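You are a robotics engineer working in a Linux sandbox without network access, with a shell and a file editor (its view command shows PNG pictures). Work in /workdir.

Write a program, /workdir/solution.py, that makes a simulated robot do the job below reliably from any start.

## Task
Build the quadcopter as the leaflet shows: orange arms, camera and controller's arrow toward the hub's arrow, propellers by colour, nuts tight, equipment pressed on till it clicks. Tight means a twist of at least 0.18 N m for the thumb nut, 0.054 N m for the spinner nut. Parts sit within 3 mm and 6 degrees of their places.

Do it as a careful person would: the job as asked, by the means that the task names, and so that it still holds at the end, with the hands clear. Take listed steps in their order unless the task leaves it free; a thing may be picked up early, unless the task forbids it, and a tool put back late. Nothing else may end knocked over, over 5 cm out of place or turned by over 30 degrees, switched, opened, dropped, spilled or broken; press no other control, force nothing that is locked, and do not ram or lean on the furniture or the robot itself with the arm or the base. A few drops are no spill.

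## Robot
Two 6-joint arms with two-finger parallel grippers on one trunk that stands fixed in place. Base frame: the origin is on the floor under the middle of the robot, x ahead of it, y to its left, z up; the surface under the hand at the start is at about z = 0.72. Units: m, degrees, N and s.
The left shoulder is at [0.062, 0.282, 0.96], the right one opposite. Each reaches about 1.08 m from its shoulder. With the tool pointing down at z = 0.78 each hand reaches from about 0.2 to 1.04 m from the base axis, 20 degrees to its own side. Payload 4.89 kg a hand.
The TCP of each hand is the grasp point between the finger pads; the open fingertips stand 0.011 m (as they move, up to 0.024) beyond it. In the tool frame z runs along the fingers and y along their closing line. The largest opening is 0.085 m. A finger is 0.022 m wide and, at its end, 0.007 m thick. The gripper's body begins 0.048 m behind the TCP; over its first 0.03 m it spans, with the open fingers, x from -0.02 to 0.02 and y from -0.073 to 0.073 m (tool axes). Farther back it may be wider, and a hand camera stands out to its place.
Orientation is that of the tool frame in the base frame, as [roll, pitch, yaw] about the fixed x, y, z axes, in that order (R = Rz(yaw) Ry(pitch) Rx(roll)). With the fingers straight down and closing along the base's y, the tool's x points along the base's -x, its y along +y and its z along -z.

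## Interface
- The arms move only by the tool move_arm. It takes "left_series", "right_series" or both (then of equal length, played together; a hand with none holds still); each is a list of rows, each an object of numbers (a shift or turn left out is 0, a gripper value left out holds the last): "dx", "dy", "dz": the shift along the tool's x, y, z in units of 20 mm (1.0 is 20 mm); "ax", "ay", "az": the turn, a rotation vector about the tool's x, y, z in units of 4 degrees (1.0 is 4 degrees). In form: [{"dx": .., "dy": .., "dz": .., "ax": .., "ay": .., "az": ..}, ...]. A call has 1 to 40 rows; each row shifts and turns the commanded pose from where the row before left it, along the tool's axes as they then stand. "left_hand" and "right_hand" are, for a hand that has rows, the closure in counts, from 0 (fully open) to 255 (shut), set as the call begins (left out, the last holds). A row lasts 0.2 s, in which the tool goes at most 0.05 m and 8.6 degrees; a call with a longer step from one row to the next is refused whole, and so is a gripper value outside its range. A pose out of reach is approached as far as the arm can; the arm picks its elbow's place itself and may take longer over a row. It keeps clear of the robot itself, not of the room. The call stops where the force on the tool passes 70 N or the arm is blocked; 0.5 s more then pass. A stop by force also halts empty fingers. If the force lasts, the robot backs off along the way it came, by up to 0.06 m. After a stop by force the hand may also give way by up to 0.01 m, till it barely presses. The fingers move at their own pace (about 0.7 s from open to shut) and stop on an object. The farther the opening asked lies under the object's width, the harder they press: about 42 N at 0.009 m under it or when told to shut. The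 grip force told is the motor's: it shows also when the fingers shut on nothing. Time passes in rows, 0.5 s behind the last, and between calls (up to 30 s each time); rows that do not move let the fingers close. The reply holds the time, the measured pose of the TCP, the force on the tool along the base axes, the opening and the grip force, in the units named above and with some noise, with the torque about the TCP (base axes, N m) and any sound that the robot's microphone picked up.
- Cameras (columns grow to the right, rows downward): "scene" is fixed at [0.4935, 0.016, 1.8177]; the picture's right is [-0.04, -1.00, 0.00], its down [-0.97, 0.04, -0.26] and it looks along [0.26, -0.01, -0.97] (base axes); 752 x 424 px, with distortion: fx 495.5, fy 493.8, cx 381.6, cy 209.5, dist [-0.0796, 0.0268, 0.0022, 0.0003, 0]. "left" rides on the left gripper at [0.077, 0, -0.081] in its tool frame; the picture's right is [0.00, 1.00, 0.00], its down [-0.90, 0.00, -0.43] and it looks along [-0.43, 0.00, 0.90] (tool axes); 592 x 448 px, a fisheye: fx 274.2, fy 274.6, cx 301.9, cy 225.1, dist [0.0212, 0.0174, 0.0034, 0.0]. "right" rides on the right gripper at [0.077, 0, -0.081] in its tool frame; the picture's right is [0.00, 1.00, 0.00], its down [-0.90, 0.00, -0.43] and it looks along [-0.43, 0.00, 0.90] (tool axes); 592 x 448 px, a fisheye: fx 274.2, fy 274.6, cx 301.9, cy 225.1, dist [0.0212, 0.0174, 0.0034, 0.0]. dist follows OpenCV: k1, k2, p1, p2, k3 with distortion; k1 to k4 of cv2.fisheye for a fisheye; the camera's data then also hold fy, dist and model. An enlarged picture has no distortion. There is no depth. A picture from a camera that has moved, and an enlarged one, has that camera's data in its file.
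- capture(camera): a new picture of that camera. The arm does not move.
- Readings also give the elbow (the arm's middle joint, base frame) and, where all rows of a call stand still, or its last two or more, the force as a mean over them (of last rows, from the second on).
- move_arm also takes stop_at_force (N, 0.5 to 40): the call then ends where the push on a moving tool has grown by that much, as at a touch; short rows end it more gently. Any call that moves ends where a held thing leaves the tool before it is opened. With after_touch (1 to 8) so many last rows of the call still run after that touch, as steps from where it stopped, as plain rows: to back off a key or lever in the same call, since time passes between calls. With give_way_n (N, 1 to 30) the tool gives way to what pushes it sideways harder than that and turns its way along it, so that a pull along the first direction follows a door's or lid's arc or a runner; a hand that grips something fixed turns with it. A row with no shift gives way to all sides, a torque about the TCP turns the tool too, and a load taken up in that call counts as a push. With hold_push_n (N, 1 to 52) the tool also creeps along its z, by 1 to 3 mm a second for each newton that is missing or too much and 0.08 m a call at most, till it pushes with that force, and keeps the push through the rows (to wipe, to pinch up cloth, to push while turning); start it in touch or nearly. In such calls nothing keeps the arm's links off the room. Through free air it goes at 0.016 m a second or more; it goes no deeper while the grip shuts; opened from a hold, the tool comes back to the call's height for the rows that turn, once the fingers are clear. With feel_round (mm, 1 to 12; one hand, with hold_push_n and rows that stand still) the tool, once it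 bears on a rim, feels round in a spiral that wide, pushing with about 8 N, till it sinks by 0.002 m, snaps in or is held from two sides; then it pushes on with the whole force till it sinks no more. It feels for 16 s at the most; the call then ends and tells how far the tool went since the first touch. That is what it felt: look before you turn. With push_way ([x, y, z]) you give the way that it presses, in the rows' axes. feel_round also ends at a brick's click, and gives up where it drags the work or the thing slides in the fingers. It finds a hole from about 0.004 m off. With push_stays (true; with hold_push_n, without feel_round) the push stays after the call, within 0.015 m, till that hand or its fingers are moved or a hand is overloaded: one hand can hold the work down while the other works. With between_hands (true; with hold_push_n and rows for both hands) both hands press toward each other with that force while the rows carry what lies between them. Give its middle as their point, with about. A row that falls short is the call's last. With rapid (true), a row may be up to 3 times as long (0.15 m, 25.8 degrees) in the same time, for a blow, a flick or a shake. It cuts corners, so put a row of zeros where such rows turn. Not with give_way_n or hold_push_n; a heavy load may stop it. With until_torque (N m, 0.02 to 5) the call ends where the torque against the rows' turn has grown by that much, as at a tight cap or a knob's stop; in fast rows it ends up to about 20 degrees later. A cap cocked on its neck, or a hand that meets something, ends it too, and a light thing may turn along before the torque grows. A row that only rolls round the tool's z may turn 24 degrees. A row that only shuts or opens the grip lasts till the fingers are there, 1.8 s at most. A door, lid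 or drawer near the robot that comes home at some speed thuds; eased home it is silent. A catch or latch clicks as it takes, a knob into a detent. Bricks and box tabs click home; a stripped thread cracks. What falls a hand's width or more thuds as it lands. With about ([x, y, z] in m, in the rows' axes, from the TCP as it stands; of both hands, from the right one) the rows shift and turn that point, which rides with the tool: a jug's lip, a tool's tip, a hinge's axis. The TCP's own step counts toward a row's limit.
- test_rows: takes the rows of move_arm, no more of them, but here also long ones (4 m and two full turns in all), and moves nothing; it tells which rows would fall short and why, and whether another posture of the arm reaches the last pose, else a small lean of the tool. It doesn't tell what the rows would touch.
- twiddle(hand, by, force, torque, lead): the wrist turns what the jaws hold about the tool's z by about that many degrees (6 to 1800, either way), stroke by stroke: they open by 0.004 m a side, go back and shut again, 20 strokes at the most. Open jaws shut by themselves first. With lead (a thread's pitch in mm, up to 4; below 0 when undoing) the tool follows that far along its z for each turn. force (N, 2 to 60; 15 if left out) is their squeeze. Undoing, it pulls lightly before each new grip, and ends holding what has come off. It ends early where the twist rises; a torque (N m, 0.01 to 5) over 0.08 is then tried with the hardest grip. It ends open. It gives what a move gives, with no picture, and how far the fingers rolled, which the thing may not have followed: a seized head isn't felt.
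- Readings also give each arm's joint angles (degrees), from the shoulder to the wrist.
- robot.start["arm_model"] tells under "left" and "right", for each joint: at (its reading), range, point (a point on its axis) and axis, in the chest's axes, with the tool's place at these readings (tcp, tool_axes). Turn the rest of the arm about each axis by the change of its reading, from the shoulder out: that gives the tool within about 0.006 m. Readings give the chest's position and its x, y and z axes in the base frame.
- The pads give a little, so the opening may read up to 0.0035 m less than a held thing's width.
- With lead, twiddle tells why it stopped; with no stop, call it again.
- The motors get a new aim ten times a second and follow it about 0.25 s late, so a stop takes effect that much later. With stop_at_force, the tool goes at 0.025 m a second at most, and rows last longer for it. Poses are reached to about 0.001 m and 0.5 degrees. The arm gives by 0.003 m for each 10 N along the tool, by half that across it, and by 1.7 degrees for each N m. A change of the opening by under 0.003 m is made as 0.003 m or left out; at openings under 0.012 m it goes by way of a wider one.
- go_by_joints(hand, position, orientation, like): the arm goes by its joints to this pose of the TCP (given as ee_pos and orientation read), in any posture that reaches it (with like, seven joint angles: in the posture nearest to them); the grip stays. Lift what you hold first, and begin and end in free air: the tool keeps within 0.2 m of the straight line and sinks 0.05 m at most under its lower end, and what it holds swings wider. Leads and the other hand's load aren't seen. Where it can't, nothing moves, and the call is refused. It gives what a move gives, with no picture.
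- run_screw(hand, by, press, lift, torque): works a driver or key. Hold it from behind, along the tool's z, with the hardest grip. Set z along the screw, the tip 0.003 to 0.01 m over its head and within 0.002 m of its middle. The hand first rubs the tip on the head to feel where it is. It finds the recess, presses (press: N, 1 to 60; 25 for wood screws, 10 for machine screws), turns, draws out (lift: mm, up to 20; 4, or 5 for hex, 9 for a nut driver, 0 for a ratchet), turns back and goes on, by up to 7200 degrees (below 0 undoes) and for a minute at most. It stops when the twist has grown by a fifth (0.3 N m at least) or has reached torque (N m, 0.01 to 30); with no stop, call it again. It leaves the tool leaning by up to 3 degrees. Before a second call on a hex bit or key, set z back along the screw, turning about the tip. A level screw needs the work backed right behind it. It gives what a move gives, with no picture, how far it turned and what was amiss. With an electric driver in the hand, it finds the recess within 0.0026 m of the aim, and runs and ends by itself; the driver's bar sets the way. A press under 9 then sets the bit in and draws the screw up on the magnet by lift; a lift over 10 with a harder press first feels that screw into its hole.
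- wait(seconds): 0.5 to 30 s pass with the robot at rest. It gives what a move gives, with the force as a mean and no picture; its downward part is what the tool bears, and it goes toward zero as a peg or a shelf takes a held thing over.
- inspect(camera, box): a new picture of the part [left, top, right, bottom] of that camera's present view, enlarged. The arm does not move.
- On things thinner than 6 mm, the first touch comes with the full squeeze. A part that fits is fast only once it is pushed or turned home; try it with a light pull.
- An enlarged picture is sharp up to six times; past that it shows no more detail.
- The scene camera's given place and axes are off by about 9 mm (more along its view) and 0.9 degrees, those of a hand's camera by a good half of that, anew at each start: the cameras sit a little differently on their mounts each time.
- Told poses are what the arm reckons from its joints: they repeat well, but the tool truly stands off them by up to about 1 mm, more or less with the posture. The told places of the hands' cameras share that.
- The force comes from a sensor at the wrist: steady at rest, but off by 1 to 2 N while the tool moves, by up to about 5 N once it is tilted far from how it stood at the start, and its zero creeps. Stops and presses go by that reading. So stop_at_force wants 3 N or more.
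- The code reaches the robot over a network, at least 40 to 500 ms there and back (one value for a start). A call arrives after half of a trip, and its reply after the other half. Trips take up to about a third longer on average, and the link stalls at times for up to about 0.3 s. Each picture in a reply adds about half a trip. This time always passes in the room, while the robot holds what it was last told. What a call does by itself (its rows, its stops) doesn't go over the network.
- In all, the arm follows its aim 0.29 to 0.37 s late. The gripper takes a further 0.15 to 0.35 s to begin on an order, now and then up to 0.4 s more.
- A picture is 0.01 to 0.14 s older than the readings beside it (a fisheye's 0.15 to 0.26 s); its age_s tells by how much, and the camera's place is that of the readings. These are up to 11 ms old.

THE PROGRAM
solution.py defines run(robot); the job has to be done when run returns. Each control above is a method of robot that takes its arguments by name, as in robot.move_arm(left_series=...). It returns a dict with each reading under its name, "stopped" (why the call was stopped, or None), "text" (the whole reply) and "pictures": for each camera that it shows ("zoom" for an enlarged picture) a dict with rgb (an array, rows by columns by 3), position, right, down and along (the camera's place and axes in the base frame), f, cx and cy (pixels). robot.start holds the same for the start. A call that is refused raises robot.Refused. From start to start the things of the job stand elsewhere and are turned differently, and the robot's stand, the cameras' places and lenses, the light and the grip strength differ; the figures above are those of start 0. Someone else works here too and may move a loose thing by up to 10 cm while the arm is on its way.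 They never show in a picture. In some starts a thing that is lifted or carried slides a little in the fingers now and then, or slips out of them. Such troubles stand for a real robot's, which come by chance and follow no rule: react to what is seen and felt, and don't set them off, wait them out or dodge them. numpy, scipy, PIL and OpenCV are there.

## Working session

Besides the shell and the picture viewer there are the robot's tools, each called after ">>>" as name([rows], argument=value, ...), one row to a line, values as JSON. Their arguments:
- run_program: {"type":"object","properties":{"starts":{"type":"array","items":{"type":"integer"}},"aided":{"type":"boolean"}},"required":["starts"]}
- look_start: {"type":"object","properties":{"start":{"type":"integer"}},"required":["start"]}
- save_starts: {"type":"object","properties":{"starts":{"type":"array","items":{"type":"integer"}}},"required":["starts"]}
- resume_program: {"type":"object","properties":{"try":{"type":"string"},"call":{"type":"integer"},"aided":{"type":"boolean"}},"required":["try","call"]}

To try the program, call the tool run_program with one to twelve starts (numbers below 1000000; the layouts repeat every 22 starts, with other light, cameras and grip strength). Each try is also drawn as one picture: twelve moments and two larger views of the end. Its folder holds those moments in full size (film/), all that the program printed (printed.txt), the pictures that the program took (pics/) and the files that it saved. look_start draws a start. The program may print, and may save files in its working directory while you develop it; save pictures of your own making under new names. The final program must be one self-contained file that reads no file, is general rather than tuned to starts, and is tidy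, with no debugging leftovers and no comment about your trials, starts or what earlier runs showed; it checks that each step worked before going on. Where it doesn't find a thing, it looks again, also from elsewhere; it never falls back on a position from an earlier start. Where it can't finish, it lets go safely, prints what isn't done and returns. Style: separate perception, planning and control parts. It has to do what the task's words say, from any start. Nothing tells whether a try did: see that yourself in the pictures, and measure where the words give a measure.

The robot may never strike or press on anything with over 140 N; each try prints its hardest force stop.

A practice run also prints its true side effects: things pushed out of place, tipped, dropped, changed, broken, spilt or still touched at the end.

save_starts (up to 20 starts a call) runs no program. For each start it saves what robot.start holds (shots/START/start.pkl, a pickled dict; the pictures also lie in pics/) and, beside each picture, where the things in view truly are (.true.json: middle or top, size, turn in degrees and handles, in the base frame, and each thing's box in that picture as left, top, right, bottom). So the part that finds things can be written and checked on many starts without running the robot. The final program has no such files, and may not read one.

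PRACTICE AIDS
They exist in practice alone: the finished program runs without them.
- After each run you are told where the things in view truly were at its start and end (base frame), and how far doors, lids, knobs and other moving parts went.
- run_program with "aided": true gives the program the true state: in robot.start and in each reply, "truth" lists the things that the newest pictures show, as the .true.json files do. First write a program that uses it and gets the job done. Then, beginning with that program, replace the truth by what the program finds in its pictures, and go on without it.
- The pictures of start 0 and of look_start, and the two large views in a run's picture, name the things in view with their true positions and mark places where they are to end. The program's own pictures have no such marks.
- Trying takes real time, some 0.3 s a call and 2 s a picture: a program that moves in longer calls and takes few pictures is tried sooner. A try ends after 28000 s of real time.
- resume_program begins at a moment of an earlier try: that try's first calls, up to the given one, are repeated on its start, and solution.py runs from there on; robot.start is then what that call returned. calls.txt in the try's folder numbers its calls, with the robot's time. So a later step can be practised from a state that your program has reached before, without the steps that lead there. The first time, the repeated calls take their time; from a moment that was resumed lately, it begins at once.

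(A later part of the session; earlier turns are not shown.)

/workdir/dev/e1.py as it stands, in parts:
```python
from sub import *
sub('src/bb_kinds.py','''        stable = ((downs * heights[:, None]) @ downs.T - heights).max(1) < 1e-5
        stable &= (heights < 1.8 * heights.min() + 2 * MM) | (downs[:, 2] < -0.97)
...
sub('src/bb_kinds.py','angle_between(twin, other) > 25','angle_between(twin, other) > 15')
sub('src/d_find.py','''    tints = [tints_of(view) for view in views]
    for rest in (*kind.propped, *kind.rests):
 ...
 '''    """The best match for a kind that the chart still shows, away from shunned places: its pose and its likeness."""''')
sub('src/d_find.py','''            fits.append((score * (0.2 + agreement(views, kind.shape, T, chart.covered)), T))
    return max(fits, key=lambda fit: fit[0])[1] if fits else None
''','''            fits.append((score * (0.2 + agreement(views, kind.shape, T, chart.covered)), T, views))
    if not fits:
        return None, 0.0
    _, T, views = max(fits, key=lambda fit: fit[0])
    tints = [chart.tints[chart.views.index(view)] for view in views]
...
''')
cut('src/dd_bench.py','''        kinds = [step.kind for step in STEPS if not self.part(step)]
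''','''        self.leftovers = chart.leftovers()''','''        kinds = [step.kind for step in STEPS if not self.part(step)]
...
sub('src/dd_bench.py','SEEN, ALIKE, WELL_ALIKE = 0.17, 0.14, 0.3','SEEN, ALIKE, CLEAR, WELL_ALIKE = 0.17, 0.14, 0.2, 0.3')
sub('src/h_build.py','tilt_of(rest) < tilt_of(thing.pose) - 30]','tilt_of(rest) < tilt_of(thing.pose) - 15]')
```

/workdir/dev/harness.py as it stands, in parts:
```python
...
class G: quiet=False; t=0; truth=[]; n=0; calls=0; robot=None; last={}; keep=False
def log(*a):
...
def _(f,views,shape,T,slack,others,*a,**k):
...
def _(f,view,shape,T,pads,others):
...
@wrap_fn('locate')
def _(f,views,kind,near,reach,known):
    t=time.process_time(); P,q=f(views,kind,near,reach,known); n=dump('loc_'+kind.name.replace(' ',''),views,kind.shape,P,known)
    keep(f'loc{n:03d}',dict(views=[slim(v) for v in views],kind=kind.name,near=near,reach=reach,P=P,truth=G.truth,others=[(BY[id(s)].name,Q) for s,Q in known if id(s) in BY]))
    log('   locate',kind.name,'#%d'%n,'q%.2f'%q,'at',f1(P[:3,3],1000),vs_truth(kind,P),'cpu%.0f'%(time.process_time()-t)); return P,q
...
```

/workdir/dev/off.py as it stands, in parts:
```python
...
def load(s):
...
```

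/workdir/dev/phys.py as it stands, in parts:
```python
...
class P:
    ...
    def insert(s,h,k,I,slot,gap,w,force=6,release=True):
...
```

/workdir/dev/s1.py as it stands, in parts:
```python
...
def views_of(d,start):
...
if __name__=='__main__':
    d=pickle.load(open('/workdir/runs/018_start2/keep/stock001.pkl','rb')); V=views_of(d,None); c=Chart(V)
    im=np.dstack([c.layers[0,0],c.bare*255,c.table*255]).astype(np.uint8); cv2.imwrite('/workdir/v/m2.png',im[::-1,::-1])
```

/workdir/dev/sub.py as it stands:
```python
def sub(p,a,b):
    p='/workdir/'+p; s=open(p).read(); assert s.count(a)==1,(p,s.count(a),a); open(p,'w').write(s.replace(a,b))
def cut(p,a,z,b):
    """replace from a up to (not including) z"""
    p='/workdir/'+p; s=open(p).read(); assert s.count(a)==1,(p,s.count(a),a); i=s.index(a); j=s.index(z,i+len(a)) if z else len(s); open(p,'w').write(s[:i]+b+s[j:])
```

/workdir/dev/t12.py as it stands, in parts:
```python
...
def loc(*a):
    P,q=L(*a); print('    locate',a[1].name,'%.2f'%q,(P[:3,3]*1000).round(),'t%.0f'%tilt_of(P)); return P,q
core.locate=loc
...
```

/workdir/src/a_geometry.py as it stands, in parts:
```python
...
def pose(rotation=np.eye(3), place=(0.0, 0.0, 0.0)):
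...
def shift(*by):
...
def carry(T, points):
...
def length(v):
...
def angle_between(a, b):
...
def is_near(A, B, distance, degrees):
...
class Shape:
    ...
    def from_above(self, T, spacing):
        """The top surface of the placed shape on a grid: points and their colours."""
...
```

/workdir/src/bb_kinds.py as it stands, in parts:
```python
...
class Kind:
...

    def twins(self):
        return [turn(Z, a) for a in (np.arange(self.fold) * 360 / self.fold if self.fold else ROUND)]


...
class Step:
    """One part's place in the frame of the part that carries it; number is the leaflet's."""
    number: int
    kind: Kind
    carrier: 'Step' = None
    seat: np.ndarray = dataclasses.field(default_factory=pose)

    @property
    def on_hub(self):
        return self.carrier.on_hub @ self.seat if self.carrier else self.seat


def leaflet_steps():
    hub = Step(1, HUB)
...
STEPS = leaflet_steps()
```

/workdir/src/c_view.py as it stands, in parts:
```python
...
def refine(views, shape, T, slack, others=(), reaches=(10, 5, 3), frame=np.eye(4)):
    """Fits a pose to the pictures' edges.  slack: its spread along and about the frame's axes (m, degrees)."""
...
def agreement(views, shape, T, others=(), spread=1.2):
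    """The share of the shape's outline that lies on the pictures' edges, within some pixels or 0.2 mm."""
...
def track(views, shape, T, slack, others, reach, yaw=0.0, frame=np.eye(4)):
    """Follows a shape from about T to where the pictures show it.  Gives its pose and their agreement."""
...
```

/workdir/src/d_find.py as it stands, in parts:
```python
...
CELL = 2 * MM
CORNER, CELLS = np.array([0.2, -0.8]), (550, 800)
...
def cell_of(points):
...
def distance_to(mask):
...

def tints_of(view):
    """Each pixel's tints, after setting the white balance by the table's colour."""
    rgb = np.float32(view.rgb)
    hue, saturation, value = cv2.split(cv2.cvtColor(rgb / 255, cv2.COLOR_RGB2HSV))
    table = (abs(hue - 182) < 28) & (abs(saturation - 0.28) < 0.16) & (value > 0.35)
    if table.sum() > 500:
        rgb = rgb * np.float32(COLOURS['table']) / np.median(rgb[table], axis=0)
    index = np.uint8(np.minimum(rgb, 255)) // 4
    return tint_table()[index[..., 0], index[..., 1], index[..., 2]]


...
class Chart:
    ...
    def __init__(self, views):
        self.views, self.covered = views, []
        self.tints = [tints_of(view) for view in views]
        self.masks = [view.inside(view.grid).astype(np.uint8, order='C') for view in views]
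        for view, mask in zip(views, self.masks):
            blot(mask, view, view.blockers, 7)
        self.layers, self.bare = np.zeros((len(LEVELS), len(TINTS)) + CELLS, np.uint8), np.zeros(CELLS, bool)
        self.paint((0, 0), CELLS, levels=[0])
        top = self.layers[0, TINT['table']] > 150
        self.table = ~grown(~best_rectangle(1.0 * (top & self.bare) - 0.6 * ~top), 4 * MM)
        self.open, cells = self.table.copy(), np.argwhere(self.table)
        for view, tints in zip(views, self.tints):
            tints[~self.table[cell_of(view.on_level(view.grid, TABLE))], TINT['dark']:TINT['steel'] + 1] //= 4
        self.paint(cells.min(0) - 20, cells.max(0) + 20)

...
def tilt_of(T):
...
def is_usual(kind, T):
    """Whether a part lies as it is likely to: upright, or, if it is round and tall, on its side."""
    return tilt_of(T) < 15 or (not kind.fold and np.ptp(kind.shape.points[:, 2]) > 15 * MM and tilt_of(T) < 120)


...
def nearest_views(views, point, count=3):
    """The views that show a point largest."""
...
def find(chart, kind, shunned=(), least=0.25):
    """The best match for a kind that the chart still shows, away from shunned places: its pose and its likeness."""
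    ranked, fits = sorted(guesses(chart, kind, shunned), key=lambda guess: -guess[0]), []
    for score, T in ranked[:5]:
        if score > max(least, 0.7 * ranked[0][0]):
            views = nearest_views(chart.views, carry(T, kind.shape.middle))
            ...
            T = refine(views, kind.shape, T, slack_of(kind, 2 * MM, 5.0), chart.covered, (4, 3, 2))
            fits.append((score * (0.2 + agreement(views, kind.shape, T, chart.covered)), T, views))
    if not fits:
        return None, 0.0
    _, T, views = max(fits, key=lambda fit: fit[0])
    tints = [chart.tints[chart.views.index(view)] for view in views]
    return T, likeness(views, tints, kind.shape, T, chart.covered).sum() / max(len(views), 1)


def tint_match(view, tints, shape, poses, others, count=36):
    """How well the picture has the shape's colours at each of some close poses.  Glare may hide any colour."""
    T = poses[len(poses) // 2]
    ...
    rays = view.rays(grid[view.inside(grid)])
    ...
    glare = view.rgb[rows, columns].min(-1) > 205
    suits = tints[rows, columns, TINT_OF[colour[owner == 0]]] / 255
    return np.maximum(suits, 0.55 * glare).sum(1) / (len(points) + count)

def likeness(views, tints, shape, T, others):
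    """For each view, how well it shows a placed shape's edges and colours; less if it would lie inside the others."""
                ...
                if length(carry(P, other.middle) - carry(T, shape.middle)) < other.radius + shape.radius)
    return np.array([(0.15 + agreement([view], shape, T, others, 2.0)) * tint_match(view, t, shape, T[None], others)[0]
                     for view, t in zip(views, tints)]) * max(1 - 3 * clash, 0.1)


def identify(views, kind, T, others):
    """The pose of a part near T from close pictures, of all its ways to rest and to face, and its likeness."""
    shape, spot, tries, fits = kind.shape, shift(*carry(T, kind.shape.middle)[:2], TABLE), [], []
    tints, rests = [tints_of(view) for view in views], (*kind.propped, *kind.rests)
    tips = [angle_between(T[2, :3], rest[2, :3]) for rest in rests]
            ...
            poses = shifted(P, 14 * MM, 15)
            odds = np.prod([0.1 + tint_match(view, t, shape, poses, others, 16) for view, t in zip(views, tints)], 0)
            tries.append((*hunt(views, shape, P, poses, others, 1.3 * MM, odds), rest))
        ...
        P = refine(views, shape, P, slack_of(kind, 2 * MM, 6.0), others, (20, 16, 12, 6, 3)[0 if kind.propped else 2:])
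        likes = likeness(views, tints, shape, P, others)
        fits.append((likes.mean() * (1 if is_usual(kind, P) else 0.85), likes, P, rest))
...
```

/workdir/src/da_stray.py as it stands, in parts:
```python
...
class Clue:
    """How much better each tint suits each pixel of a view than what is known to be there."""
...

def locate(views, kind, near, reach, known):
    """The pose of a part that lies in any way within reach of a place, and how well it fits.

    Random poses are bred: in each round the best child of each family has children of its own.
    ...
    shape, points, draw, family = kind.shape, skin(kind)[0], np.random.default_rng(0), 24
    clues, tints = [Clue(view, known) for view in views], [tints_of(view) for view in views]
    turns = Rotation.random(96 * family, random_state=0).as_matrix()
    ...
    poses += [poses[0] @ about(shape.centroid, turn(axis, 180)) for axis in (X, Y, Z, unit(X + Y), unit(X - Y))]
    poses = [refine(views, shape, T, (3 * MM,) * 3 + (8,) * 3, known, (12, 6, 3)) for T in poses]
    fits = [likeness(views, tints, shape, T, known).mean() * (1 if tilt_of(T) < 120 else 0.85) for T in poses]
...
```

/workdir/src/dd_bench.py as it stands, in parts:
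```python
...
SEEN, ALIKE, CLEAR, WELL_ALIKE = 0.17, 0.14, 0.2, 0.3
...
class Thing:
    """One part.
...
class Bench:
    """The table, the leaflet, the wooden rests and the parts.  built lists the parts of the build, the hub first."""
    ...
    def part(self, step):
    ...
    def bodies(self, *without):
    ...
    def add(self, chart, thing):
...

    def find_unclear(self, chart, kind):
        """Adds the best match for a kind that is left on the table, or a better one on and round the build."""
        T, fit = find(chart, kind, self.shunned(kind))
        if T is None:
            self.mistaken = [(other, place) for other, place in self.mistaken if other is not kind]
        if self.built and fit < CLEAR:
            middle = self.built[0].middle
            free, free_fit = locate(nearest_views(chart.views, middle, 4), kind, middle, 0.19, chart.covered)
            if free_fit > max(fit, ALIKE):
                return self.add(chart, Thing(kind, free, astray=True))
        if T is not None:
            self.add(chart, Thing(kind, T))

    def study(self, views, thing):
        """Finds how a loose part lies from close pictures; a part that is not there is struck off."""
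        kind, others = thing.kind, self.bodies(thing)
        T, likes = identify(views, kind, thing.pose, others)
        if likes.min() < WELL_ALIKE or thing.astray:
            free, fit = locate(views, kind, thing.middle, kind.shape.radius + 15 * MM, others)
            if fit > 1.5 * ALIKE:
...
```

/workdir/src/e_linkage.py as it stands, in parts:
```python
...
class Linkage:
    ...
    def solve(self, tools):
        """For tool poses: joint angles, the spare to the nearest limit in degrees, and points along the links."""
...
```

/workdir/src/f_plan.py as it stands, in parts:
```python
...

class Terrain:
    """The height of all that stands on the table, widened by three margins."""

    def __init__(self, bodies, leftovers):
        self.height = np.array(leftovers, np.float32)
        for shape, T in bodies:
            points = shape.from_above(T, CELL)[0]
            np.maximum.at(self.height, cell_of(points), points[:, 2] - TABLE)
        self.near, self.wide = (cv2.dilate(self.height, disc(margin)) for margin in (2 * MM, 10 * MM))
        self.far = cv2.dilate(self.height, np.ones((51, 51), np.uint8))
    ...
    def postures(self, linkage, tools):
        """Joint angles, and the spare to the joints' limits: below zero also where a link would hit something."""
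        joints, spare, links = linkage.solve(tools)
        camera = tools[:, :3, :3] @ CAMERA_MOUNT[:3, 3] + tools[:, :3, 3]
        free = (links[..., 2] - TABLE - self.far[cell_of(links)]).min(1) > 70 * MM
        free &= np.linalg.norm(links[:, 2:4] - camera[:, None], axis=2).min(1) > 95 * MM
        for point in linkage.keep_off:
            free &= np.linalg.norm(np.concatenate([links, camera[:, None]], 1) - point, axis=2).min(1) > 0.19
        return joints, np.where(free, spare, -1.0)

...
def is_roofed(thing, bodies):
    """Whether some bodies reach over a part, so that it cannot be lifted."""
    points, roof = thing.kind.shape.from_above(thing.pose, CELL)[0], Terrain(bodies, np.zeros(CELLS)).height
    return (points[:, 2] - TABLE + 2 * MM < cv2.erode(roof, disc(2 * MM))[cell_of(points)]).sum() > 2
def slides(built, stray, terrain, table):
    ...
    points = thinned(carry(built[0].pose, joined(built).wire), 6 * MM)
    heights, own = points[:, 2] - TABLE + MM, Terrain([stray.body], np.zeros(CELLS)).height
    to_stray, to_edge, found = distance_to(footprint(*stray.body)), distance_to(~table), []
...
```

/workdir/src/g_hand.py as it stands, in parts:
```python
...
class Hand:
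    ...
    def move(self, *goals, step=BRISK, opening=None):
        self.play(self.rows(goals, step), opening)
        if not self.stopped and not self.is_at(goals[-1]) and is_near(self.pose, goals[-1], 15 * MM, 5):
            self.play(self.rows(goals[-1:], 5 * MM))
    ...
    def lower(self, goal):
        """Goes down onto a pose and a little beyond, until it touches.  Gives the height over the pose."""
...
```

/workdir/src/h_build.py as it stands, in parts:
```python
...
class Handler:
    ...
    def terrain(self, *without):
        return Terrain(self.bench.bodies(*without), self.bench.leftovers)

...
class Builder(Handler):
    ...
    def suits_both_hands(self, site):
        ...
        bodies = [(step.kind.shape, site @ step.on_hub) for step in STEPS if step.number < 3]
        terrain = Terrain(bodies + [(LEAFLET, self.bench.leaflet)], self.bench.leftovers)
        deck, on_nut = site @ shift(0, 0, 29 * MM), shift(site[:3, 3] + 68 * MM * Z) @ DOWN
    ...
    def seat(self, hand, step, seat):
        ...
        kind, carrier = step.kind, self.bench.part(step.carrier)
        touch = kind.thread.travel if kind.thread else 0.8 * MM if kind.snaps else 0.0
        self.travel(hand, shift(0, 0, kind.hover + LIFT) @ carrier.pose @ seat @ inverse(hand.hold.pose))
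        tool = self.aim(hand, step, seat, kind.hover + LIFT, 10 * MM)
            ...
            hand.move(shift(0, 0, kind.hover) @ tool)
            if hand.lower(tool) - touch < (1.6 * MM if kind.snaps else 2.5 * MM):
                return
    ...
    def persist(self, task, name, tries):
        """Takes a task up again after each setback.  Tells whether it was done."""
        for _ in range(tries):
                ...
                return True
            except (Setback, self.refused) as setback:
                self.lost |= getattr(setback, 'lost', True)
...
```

```bash
cd /workdir/dev; cat > e2.py <<'E'
from sub import *
sub('src/da_stray.py','''def locate(views, kind, near, reach, known):
    """The pose of a part that lies in any way within reach of a place, and how well it fits.
''','''def locate(views, kind, near, reach, known, hints):
    """The pose of a part that lies in any way within reach of a place, or about as a hint says, and how well it fits.
''')
cut('src/da_stray.py','''    poses = [refine(views, shape, T, (3 * MM,) * 3 + (8,) * 3''',None,'''    poses = [refine(views, shape, T, (3 * MM,) * 3 + (8,) * 3, known, (12, 6, 3)) for T in poses if scores.max() > 0.12]
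    poses += [track(views, shape, T, (2 * MM,) * 3 + (4,) * 3, known, 4 * MM)[0] for T in hints]
    fits = [likeness(views, tints, shape, T, known).mean() * (1 if tilt_of(T) < 120 else 0.85) for T in poses]
    return (poses[np.argmax(fits)], max(fits)) if fits else (None, 0.0)
''')
sub('src/dd_bench.py','''            middle = self.built[0].middle
            free, free_fit = locate(nearest_views(chart.views, middle, 4), kind, middle, 0.19, chart.covered)
''','''            middle = self.built[0].middle
            seats = [shift(0, 0, kind.touch) @ self.part(step.carrier).pose @ step.seat for step in STEPS
                     if step.kind is kind and self.part(step.carrier) and not self.part(step)]
            free, free_fit = locate(nearest_views(chart.views, middle, 4), kind, middle, 0.19, chart.covered, seats[:1])
''')
sub('src/dd_bench.py','kind.shape.radius + 15 * MM, others)','kind.shape.radius + 15 * MM, others, [thing.pose])')
sub('src/bb_kinds.py','''    def twins(self):''','''    @property
    def touch(self):
        """How far over its seat it comes to rest before it is pressed or turned home."""
        return self.thread.travel if self.thread else 0.8 * MM if self.snaps else 0.0

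    def twins(self):''')
sub('src/h_build.py','''        touch = kind.thread.travel if kind.thread else 0.8 * MM if kind.snaps else 0.0
''','')
sub('src/h_build.py','hand.lower(tool) - touch <','hand.lower(tool) - kind.touch <')
sub('dev/harness.py','''def _(f,views,kind,near,reach,known):
    t=time.process_time(); P,q=f(views,kind,near,reach,known); n=''','''def _(f,views,kind,near,reach,known,hints):
    t=time.process_time(); G.quiet=True; P,q=f(views,kind,near,reach,known,hints); G.quiet=False
    if P is None: log('   locate',kind.name,'nothing'); return P,q
    n=''')
sub('dev/t12.py',"(P[:3,3]*1000).round(),'t%.0f'%tilt_of(P)); return","P is not None and ((P[:3,3]*1000).round(),'t%.0f'%tilt_of(P))); return")
E
python3 e2.py; python3 t12.py 023_start37/{129,135,146,151,157,162,168} 023_start28/{222,227,232}
```

```text
    locate mast 0.30 (array([560., -99., 755.]), 't1')
023_start37/129 9 9 seat [554. -99. 754.] new: ['mast[560. -99. 755.] t1 astray'] 10s
    locate mast 0.27 (array([ 560., -100.,  755.]), 't2')
023_start37/135 9 9 seat [555. -99. 753.] new: ['mast[ 560. -100.  755.] t2 astray'] 10s
    locate mast 0.30 (array([560., -99., 755.]), 't1')
023_start37/146 9 9 seat [553. -99. 753.] new: ['mast[560. -99. 755.] t1 astray'] 11s
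    locate mast 0.16 (array([ 559., -101.,  756.]), 't1')
023_start37/151 9 9 seat [554. -99. 754.] new: ['mast[ 559. -101.  756.] t1 astray'] 11s
    locate mast 0.63 (array([ 566., -105.,  753.]), 't1')
023_start37/157 9 9 seat [553. -99. 754.] new: ['mast[ 566. -105.  753.] t1 astray'] 10s
    locate mast 0.29 (array([559., -99., 755.]), 't1')
023_start37/162 9 9 seat [553. -99. 754.] new: ['mast[559. -99. 755.] t1 astray'] 10s
    locate mast 0.24 (array([ 560., -103.,  755.]), 't2')
023_start37/168 9 9 seat [555. -99. 754.] new: ['mast[ 560. -103.  755.] t2 astray'] 10s
    locate spinner nut 0.17 (array([511., -50., 787.]), 't0')
023_start28/222 2 2 seat [510. -50. 782.] new: ['spinner nut[511. -50. 787.] t0 astray'] 9s
    locate spinner nut 0.15 (array([510., -50., 787.]), 't0')
023_start28/227 2 2 seat [510. -50. 782.] new: ['spinner nut[510. -50. 787.] t0 astray'] 10s
    locate spinner nut 0.17 (array([511., -50., 787.]), 't0')
023_start28/232 2 2 seat [510. -50. 782.] new: ['spinner nut[511. -50. 787.] t0 astray'] 9s
```

```bash
cd /workdir/dev; cat > t13.py <<'E'
from s1 import *
KN={s.kind.name:s.kind for s in STEPS}
for f in sys.argv[1:]:
    d=pickle.load(open(f'/workdir/runs/{f.split("/")[0]}/keep/stock{f.split("/")[1]}.pkl','rb')); V=views_of(d,None); B=Bench()
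    B.built=[Thing(KN[n],T,STEPS[k]) for k,(n,T) in enumerate(d['built'])]; known=[t.body for t in B.built]; out=[]
    vs=nearest_views(V,B.built[0].middle,4); tints=[tints_of(v) for v in vs]
    for st in STEPS[len(B.built):][:4]:
        if not B.part(st.carrier): continue
        k=st.kind; T=shift(0,0,k.touch)@B.part(st.carrier).pose@st.seat; T=track(vs,k.shape,T,(2*MM,)*3+(4,)*3,known,4*MM)[0]
        out.append('%s %.2f %s'%(k.name,likeness(vs,tints,k.shape,T,known).mean(),likeness(vs,tints,k.shape,T,known).round(2)))
    print(f,out)
E
python3 t13.py 023_start28/{030,094,103,222,227,232} $(ls ../runs/023_start{29,32}/keep/stock*.pkl | sed 's#../runs/##; s#/keep/stock#/#; s#.pkl##' | grep -v "/00")
```

```text
023_start28/030 ['black arm 0.12 [0.13 0.26 0.04 0.03]', 'orange arm 0.00 [0.01 0.01 0.   0.  ]', 'black arm 0.05 [0.06 0.06 0.04 0.05]', 'top deck 0.02 [0.01 0.03 0.01 0.04]']
023_start28/094 ['battery 0.58 [0.65 0.48 0.59 0.61]', 'controller 0.08 [0.09 0.08 0.   0.14]', 'canopy 0.04 [0.05 0.02 0.01 0.08]', 'mast 0.05 [0.14 0.   0.05 0.  ]']
023_start28/103 ['battery 0.46 [0.56 0.68 0.61 0.  ]', 'controller 0.06 [0.02 0.15 0.04 0.04]', 'canopy 0.05 [0.01 0.13 0.03 0.03]', 'mast 0.03 [0.08 0.02 0.03 0.  ]']
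023_start28/222 ['spinner nut 0.17 [0.   0.   0.32 0.35]', 'spinner nut 0.15 [0.35 0.08 0.1  0.07]']
023_start28/227 ['spinner nut 0.14 [0.   0.   0.29 0.29]', 'spinner nut 0.12 [0.19 0.08 0.11 0.11]']
023_start28/232 ['spinner nut 0.17 [0.23 0.43 0.   0.  ]', 'spinner nut 0.06 [0.09 0.08 0.08 0.  ]']
023_start29/045 ['black arm 0.16 [0.14 0.15 0.16 0.2 ]', 'top deck 0.01 [0.01 0.01 0.02 0.02]']
023_start29/069 ['thumb nut 0.06 [0.03 0.08 0.02 0.12]', 'camera 0.02 [0.02 0.01 0.06 0.  ]', 'battery 0.10 [0.08 0.13 0.04 0.15]', 'controller 0.09 [0.09 0.09 0.01 0.15]']
023_start29/089 ['camera 0.03 [0.03 0.03 0.05 0.  ]', 'battery 0.06 [0.06 0.09 0.03 0.07]', 'controller 0.07 [0.08 0.1  0.06 0.04]', 'canopy 0.05 [0.03 0.06 0.05 0.05]']
023_start29/105 ['battery 0.10 [0.11 0.12 0.01 0.16]', 'controller 0.04 [0.06 0.04 0.02 0.05]', 'canopy 0.04 [0.03 0.03 0.03 0.05]', 'mast 0.13 [0.09 0.22 0.01 0.22]']
023_start29/108 ['battery 0.10 [0.1  0.1  0.04 0.16]', 'controller 0.04 [0.07 0.   0.01 0.1 ]', 'canopy 0.03 [0.04 0.02 0.03 0.04]', 'mast 0.12 [0.03 0.17 0.04 0.23]']
023_start29/116 ['battery 0.08 [0.08 0.09 0.08 0.08]', 'controller 0.04 [0.05 0.01 0.03 0.06]', 'canopy 0.03 [0.02 0.02 0.02 0.04]', 'mast 0.12 [0.16 0.25 0.01 0.06]']
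023_start29/152 ['canopy 0.25 [0.14 0.43 0.13 0.29]', 'mast 0.07 [0.07 0.11 0.   0.08]', 'green propeller 0.02 [0.01 0.01 0.01 0.04]', 'green propeller 0.00 [0.01 0.   0.   0.  ]']
023_start29/217 ['white propeller 0.05 [0.03 0.04 0.02 0.11]', 'spinner nut 0.05 [0.06 0.07 0.03 0.07]', 'spinner nut 0.04 [0.09 0.06 0.   0.  ]', 'spinner nut 0.10 [0.29 0.05 0.05 0.  ]']
023_start32/040 ['black arm 0.04 [0.03 0.04 0.03 0.04]', 'top deck 0.02 [0.01 0.01 0.02 0.03]']
023_start32/073 ['camera 0.03 [0.08 0.   0.05 0.  ]', 'battery 0.08 [0.08 0.01 0.12 0.13]', 'controller 0.04 [0.15 0.   0.03 0.  ]', 'canopy 0.03 [0.07 0.01 0.03 0.01]']
023_start32/126 ['mast 0.14 [0.07 0.34 0.09 0.05]', 'green propeller 0.01 [0.01 0.01 0.01 0.01]', 'green propeller 0.01 [0.01 0.01 0.   0.01]', 'white propeller 0.02 [0.04 0.03 0.03 0.  ]']
023_start32/155 ['green propeller 0.01 [0.   0.01 0.   0.01]', 'white propeller 0.03 [0.04 0.03 0.03 0.  ]', 'white propeller 0.04 [0.03 0.04 0.02 0.06]', 'spinner nut 0.16 [0.09 0.09 0.06 0.38]']
```

```bash
cd /workdir/dev; cat > e3.py <<'E'
from sub import *
p='src/d_find.py'
sub(p,'def tints_of(view):','@functools.lru_cache(12)\ndef tints_of(view):')
sub(p,'self.tints = [tints_of(view) for view in views]','self.tints = [tints_of(view).copy() for view in views]')
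sub(p,'''            fits.append((score * (0.2 + agreement(views, kind.shape, T, chart.covered)), T, views))
    if not fits:
        return None, 0.0
    _, T, views = max(fits, key=lambda fit: fit[0])
    tints = [chart.tints[chart.views.index(view)] for view in views]
    return T, likeness(views, tints, kind.shape, T, chart.covered).sum() / max(len(views), 1)
''','''            fits.append((score * (0.2 + agreement(views, kind.shape, T, chart.covered)), T))
    if not fits:
        return None, 0.0
    T = max(fits, key=lambda fit: fit[0])[1]
    return T, mean_likeness(chart.views, kind.shape, T, chart.covered)
''')
sub(p,'def tint_match(view, tints, shape,','def tint_match(view, shape,')
sub(p,'suits = tints[rows','suits = tints_of(view)[rows')
sub(p,'def likeness(views, tints, shape,','def likeness(views, shape,')
sub(p,'''tint_match(view, t, shape, T[None], others)[0]
                     for view, t in zip(views, tints)]) * max(1 - 3 * clash, 0.1)
''','''tint_match(view, shape, T[None], others)[0]
                     for view in views]) * max(1 - 3 * clash, 0.1)


def mean_likeness(views, shape, T, others):
    """The likeness in the views that show a placed shape best; it takes two to be sure."""
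    likes = likeness(nearest_views(views, carry(T, shape.middle)), shape, T, others)
    return likes.sum() / max(len(likes), 2)
''')
sub(p,'tints, rests = [tints_of(view) for view in views], (*kind.propped, *kind.rests)','rests = (*kind.propped, *kind.rests)')
sub(p,'[0.1 + tint_match(view, t, shape, poses, others, 16) for view, t in zip(views, tints)]','[0.1 + tint_match(view, shape, poses, others, 16) for view in views]')
sub(p,'likes = likeness(views, tints, shape','likes = likeness(views, shape')
p='src/da_stray.py'
sub(p,'clues, tints = [Clue(view, known) for view in views], [tints_of(view) for view in views]','clues = [Clue(view, known) for view in views]')
sub(p,'likeness(views, tints, shape, T, known).mean() *','mean_likeness(views, shape, T, known) *')
p='src/dd_bench.py'
cut(p,'    def find_unclear','    def study(self','''    def find_unclear(self, chart, kind):
        """Adds the best match for a kind that is left on the table, or a better one round the build or on its seat."""
        shunned = self.shunned(kind)
        T, fit = find(chart, kind, shunned)
        if T is None:
            self.mistaken = [(other, place) for other, place in self.mistaken if other is not kind]
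        if self.built and fit < CLEAR:
            step, middle = STEPS[min(len(self.built), len(STEPS) - 1)], self.built[0].middle
            seat = shift(0, 0, kind.touch) @ self.part(step.carrier).pose @ step.seat
            untried = step.kind is kind and all(length(place[:2] - seat[:2, 3]) > 15 * MM for place in shunned)
            views = nearest_views(chart.views, middle, 4)
            free, free_fit = locate(views, kind, middle, 0.19, chart.covered, [seat] if untried else [])
            if free_fit > max(fit, ALIKE):
                return self.add(chart, Thing(kind, free, astray=True))
        if T is not None:
            self.add(chart, Thing(kind, T))

''')
sub(p,'STEPS[min(len(self.built), len(STEPS) - 1)]','STEPS[len(self.built)]')
p='src/f_plan.py'
sub(p,'''    """The height of all that stands on the table, widened by three margins."""

    def __init__(self, bodies, leftovers):
        self.height = np.array(leftovers, np.float32)
        for shape, T in bodies:
            points = shape.from_above(T, CELL)[0]
            np.maximum.at(self.height, cell_of(points), points[:, 2] - TABLE)
''','''    """The height of all that stands on the table, widened by three margins, and the way out from the table's edge."""

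    def __init__(self, bench, bodies):
        self.height, self.outside = np.maximum(heights_of(bodies), bench.leftovers), distance_to(bench.table)
''')
sub(p,'''class Terrain:''','''def heights_of(bodies):
    """A map of how high some bodies stand over the table."""
    heights = np.zeros(CELLS, np.float32)
    for shape, T in bodies:
        points = shape.from_above(T, CELL)[0]
        np.maximum.at(heights, cell_of(points), points[:, 2] - TABLE)
    return heights


class Terrain:''')
sub(p,'''        """Joint angles, and the spare to the joints' limits: below zero also where a link would hit something."""
        joints, spare, links = linkage.solve(tools)
''','''        """Joint angles, and the spare to the joints' limits: below zero also where a link would hit something.

        Furniture may stand beside the table, so the spare also shrinks as the links swing out past its sides.
        """
        joints, spare, links = linkage.solve(tools)
        overhang = self.outside[cell_of(np.maximum(links, [0.5, -np.inf, 0]))].max(1)
        spare = np.minimum(spare, (0.19 - overhang) / (10 * MM))
''')
sub(p,'Terrain(bodies, np.zeros(CELLS)).height','heights_of(bodies)')
sub(p,'Terrain([stray.body], np.zeros(CELLS)).height','heights_of([stray.body])')
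p='src/h_build.py'
sub(p,'Terrain(self.bench.bodies(*without), self.bench.leftovers)','Terrain(self.bench, self.bench.bodies(*without))')
sub(p,'Terrain(bodies + [(LEAFLET, self.bench.leaflet)], self.bench.leftovers)','Terrain(self.bench, bodies + [(LEAFLET, self.bench.leaflet)])')
sub(p,'except (Setback, self.refused) as setback','except (Setback, self.refused, ValueError) as setback')
sub('src/g_hand.py','is_near(self.pose, goals[-1], 15 * MM, 5)','is_near(self.pose, goals[-1], 15 * MM, 30)')
E
python3 e3.py; cd ..; python3 dev/lint.py | grep -v "unused local"; grep -n "leftovers" src/*.py | cut -c1-150; cd dev;  python3 t12.py 023_start37/{002,129,135} 023_start28/{094,222,227,232} 022_start19/002
```

```text
unused globals ['colour', 'run']
unused members []
foreign attrs Refused T accumulate all any append argmax argmin as_matrix as_rotvec astype at capture choice copy default_rng det equations get inspect inv items join max mean min move_arm neighbors norm outer partition permutation query ravel remove repeat reshape round simplices sort splitlines start startswith sum transpose uniform values x
2679 lines; over 120: 0 max 120
src/d_find.py:176:    def leftovers(self):
src/dd_bench.py:45:        self.table = self.leaflet = self.leftovers = None
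src/dd_bench.py:79:        self.leftovers = chart.leftovers()
src/dd_bench.py:82:                self.leftovers = np.maximum(self.leftovers, footprint(*thing.body) * 0.1 * MM)
src/dd_bench.py:137:            self.leftovers[near] = np.minimum(self.leftovers[near], np.maximum(under - 0.5 * MM, 0.1 * MM))
src/f_plan.py:45:        self.height, self.outside = np.maximum(heights_of(bodies), bench.leftovers), distance_to(bench.table)
src/h_build.py:202:            self.bench.leftovers[footprint(shape, goal)] = LIFT
src/h_build.py:209:        occupied = self.bench.leftovers > 0
src/h_build.py:305:            fixed = (self.bench.leftovers > 0) | footprint(LEAFLET, self.bench.leaflet)
023_start37/002 20 20 seat [0. 0. 0.] new: [] 11s
    locate mast 0.29 (array([560., -99., 755.]), 't1')
023_start37/129 9 9 seat [554. -99. 754.] new: ['mast[560. -99. 755.] t1 astray'] 10s
    locate mast 0.36 (array([ 560., -100.,  755.]), 't2')
023_start37/135 9 9 seat [555. -99. 753.] new: ['mast[ 560. -100.  755.] t2 astray'] 10s
    locate battery 0.62 (array([595.,  92., 754.]), 't1')
023_start28/094 12 12 seat [594.  91. 753.] new: ['spinner nut[ 769. -208.  732.] t109'] 11s
    locate spinner nut 0.34 (array([511., -50., 787.]), 't0')
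023_start28/222 2 2 seat [510. -50. 782.] new: ['spinner nut[511. -50. 787.] t0 astray'] 9s
    locate spinner nut 0.29 (array([510., -50., 787.]), 't0')
023_start28/227 2 2 seat [510. -50. 782.] new: ['spinner nut[510. -50. 787.] t0 astray'] 9s
    locate spinner nut 0.33 (array([511., -50., 787.]), 't0')
023_start28/232 2 2 seat [510. -50. 782.] new: ['spinner nut[511. -50. 787.] t0 astray'] 9s
022_start19/002 20 20 seat [0. 0. 0.] new: [] 12s
```

```bash
cd /workdir/dev; cat > e4.py <<'E'
from sub import *
sub('src/f_plan.py','''        overhang = self.outside[cell_of(np.maximum(links, [0.5, -np.inf, 0]))].max(1)
''','''        mapped = np.clip(links[..., :2], [0.5, CORNER[1]], [np.inf, -CORNER[1]])
        overhang = (self.outside[cell_of(mapped)] + abs(links[..., 1] - mapped[..., 1])).max(1)
''')
sub('src/d_find.py','> 15 * MM and tilt_of(T) < 120)','> 15 * MM and tilt_of(T) < 100)')
E
python3 e4.py; cat > t14.py <<'E'
"""redo identifications of a kind"""
from s1 import *
KN={s.kind.name:s.kind for s in STEPS}
n=0
for f in sorted(glob.glob('/workdir/runs/02[23]_start*/keep/id*.pkl')):
    d=pickle.load(open(f,'rb'))
    if d['kind']!=sys.argv[1]: continue
    k=KN[d['kind']]; V=views_of(d,None); P,q=identify(V,k,d['T'],[(KN[a].shape,T) for a,T in d['others']]); n+=1
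    old=likeness(V,k.shape,d['P'],[(KN[a].shape,T) for a,T in d['others']])
    if angle_between(P[:3,2],d['P'][:3,2])>8 or length(P[:3,3]-d['P'][:3,3])>.0015: print(f[14:],'t%.0f %.2f -> t%.0f %.2f'%(tilt_of(d['P']),old.mean(),tilt_of(P),q.mean()),flush=True)
print(n)
E
python3 t14.py "spinner nut" & python3 t14.py camera > /tmp/cam.txt; wait; cat /tmp/cam.txt
```

```text
022_start4/keep/id240.pkl t0 0.10 -> t109 0.14
023_start28/keep/id263.pkl t0 0.22 -> t109 0.34
023_start28/keep/id265.pkl t0 0.24 -> t109 0.41
023_start28/keep/id267.pkl t90 0.21 -> t109 0.39
023_start28/keep/id269.pkl t90 0.21 -> t109 0.39
110
023_start24/keep/id092.pkl t135 0.09 -> t90 0.08
023_start24/keep/id098.pkl t45 0.33 -> t90 0.15
023_start24/keep/id110.pkl t45 0.56 -> t0 0.26
21
```

```bash
cd /workdir; grep -n "camera" runs/023_start24/log.txt | cut -c1-190 | head -30; python3 dev/d.py 023_start24 s=300 98 110
```

```text
148: 336  954 STEP 7 camera cpu 115
149: 341  967    identify camera #86 q0.49 at [760.8 -250.1 720.0] moved [0.6 -0.2 -0.0] tr [-0.2 -1.9 -0.1] y-0 t0/0 cpu11
150: 341  967   TAKE camera right [0.0 0.0 6.0] lean 0/0 skew 0 open 38 to [548.0 63.1 753.4] t0
151: 343  982    reach_for camera #87 q0.67 [0.3 0.3 0.0] [0.0 0.0 -0.0] tr [0.1 -1.6 -0.1] y-0 t0/0
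153: 347  988    sight_grip camera #88 q0.51 [-0.3 -0.3 0.3] [0.4 -0.6 -0.8] tr [0.1 -1.6 0.4] y-1 t0/1
154: 349  997 DROP camera r 59 z 101
156: 350  999 STEP 7 camera cpu 127
160: 380 1052    identify camera #92 q0.02 at [571.5 44.9 742.5] moved [-15.7 -3.4 3.9] tr [1.2 -8.0 -33.2] y168 t135/0 cpu10
161: 380 1052    locate camera #93 q0.49 at [565.9 40.1 779.1] tr [1.4 -1.8 0.2] y-1 t180/0 cpu2
162: 380 1052    identify camera #94 q0.00 at [559.1 46.6 729.1] moved [-15.8 -1.6 -33.8] tr [-14.4 -3.3 -33.6] y-119 t90/0 cpu7
163: 380 1052   TAKE camera right [-1.6 0.0 15.8] lean 15/30 skew 0 open 38 to [644.3 180.0 741.1] t135
164: 382 1090    reach_for camera #95 q0.48 [-0.7 0.1 -0.0] [0.0 -0.0 -0.3] tr [0.7 -1.7 0.2] y-1 t180/0
166: 386 1096    sight_grip camera #96 q0.47 [0.5 -0.6 -0.1] [-0.5 0.3 0.7] tr [0.9 -1.4 0.2] y-1 t179/1
169: 399 1125    identify camera #98 q0.00 at [650.7 195.1 725.8] moved [-1.2 1.7 0.1] tr [-72.2 -1.3 3.3] y8 t45/90 cpu12
170: 399 1125    locate camera #99 q0.00 at [634.8 184.9 801.8] tr [-90.4 1.2 61.3] y-62 t97/90 cpu1
171: 399 1125   TAKE camera left [0.0 0.0 6.0] lean 45/0 skew 0 open 38 to [546.4 62.7 753.1] t0
172: 401 1147    reach_for camera #100 q0.00 [4.0 -0.7 0.0] [-0.0 -0.0 -3.0] tr [-68.2 -2.0 3.3] y5 t45/90
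173: 401 1147 SETBACK the camera is not where it was seen False
174: 401 1147 STEP 7 camera cpu 192
175: 405 1157    identify camera #101 q0.00 at [666.8 194.7 729.0] moved [7.2 1.5 -2.9] tr [-65.0 0.2 0.4] y-44 t90/90 cpu12
176: 405 1157    locate camera #102 q0.00 at [687.9 173.6 792.3] tr [-29.7 -23.2 47.3] y-117 t172/90 cpu1
177: 405 1157 SETBACK the camera is not where it was seen True
178: 405 1157 STEP 7 camera cpu 205
182: 434 1219    identify camera #106 q0.48 at [727.9 201.9 729.0] moved [-0.1 -0.1 0.0] tr [0.1 0.3 0.4] y179 t90/90 cpu12
183: 434 1219   TAKE camera left [-1.3 0.0 16.2] lean 30/15 skew 0 open 30 to [648.0 193.4 725.8] t45
184: 436 1242    reach_for camera #107 q0.47 [0.1 -0.2 0.0] [0.0 -0.0 -0.2] tr [0.2 0.1 0.4] y167 t90/90
186: 440 1249    sight_grip camera #108 q0.49 [-0.3 0.1 -0.1] [0.5 -0.6 0.7] tr [-0.7 0.2 -0.6] y169 t91/90
189: 452 1274    identify camera #110 q0.49 at [649.2 192.5 725.8] moved [1.2 -0.9 0.0] tr [0.2 0.1 0.3] y-0 t45/45 cpu12
190: 452 1274   TAKE camera left [0.0 0.0 6.0] lean 45/0 skew 0 open 38 to [547.3 62.6 752.7] t0
191: 454 1291    reach_for camera #111 q0.66 [0.0 -0.3 -0.0] [0.0 -0.0 0.0] tr [0.2 -0.2 0.3] y-0 t45/45
```

View /workdir/v/m.png

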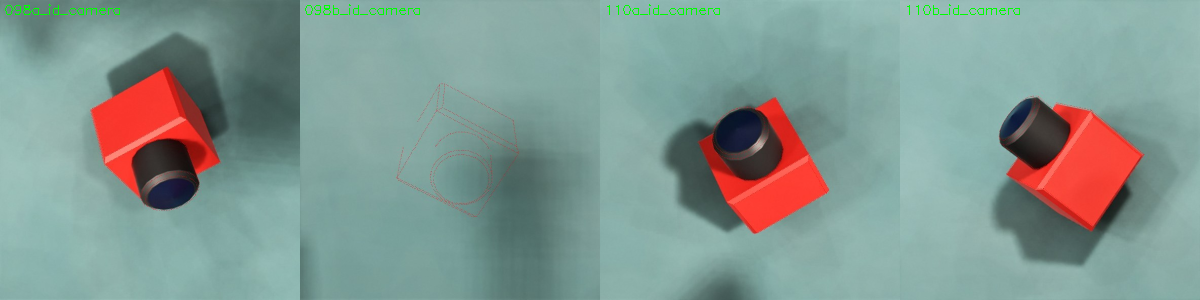

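```bash
cd /workdir/dev; grep -n "Terrain(" *.py | cut -c1-120 | head; (timeout 560 python3 t4.py 0 1 5 8 9 10 > /tmp/a.txt 2>&1 &  timeout 560 python3 t4.py 11 12 13 15 18 > /tmp/b.txt 2>&1; wait); cat /tmp/a.txt /tmp/b.txt
```

```text
e3.py:90:sub(p,'Terrain(bodies, np.zeros(CELLS)).height','heights_of(bodies)')
e3.py:91:sub(p,'Terrain([stray.body], np.zeros(CELLS)).height','heights_of([stray.body])')
e3.py:93:sub(p,'Terrain(self.bench.bodies(*without), self.bench.leftovers)','Terrain(self.bench, self.bench.bodies(*with
e3.py:94:sub(p,'Terrain(bodies + [(LEAFLET, self.bench.leaflet)], self.bench.leftovers)','Terrain(self.bench, bodies + [
p1.py:8:        site=shift(x,y,TABLE)@turn(Z,yaw); terrain=Terrain([(s.kind.shape,site@s.on_hub) for s in STEPS[:5]],np.
p5.py:3:terrain=Terrain([],B.leftovers*0); L=b.linkages['right']; print(L.limits.T)
p6.py:14:b=setup(18); L=b.linkages['right']; terrain=Terrain([],b.bench.leftovers*0)
p7.py:2:b=setup(18); L=b.linkages['right']; terrain=Terrain([],b.bench.leftovers*0); print(L.points[0], b.linkages['left
0 site [ 0.58 -0.14] -105 built 20 takes 36 cpu 74 sim 2353
1 site [0.59 0.06] -90 built 20 takes 32 cpu 77 sim 2148
5 site [ 0.61 -0.04] -90 built 20 takes 26 cpu 51 sim 1916
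8 site [0.57 0.  ] -135 built 20 takes 28 cpu 61 sim 2022
9 site [ 0.53 -0.2 ] 120 built 20 takes 27 cpu 45 sim 1920
10 site [ 0.51 -0.02] 90 built 20 takes 27 cpu 57 sim 1929
11 site [0.59 0.  ] -90 built 20 takes 30 cpu 49 sim 2041
12 site [0.59 0.  ] -90 built 20 takes 32 cpu 58 sim 2086
13 site [ 0.55 -0.16] 75 built 20 takes 32 cpu 84 sim 2101
15 site [0.56 0.  ] -90 built 20 takes 29 cpu 67 sim 2036
18 site [ 0.57 -0.14] 90 built 20 takes 33 cpu 79 sim 2203
```

```bash
cd /workdir; cat solution.py
python3 - <<'E'
import sys; sys.path.insert(0,'dev')
from sub import *
sub('src/h_build.py','''        """Takes a task up again after each setback.  Tells whether it was done."""''','''        """Takes a task up again after each setback, refused call or unusable picture.  Tells whether it was done."""''')
E
python3 dev/lint.py | tail -1
```

```text
import sys; sys.path.insert(0,'/workdir/dev')
from harness import go
def run(robot): go(robot, drops=(lambda step: 0.12 if step.number==2 else 0.25, 1))
2680 lines; over 120: 0 max 120
```

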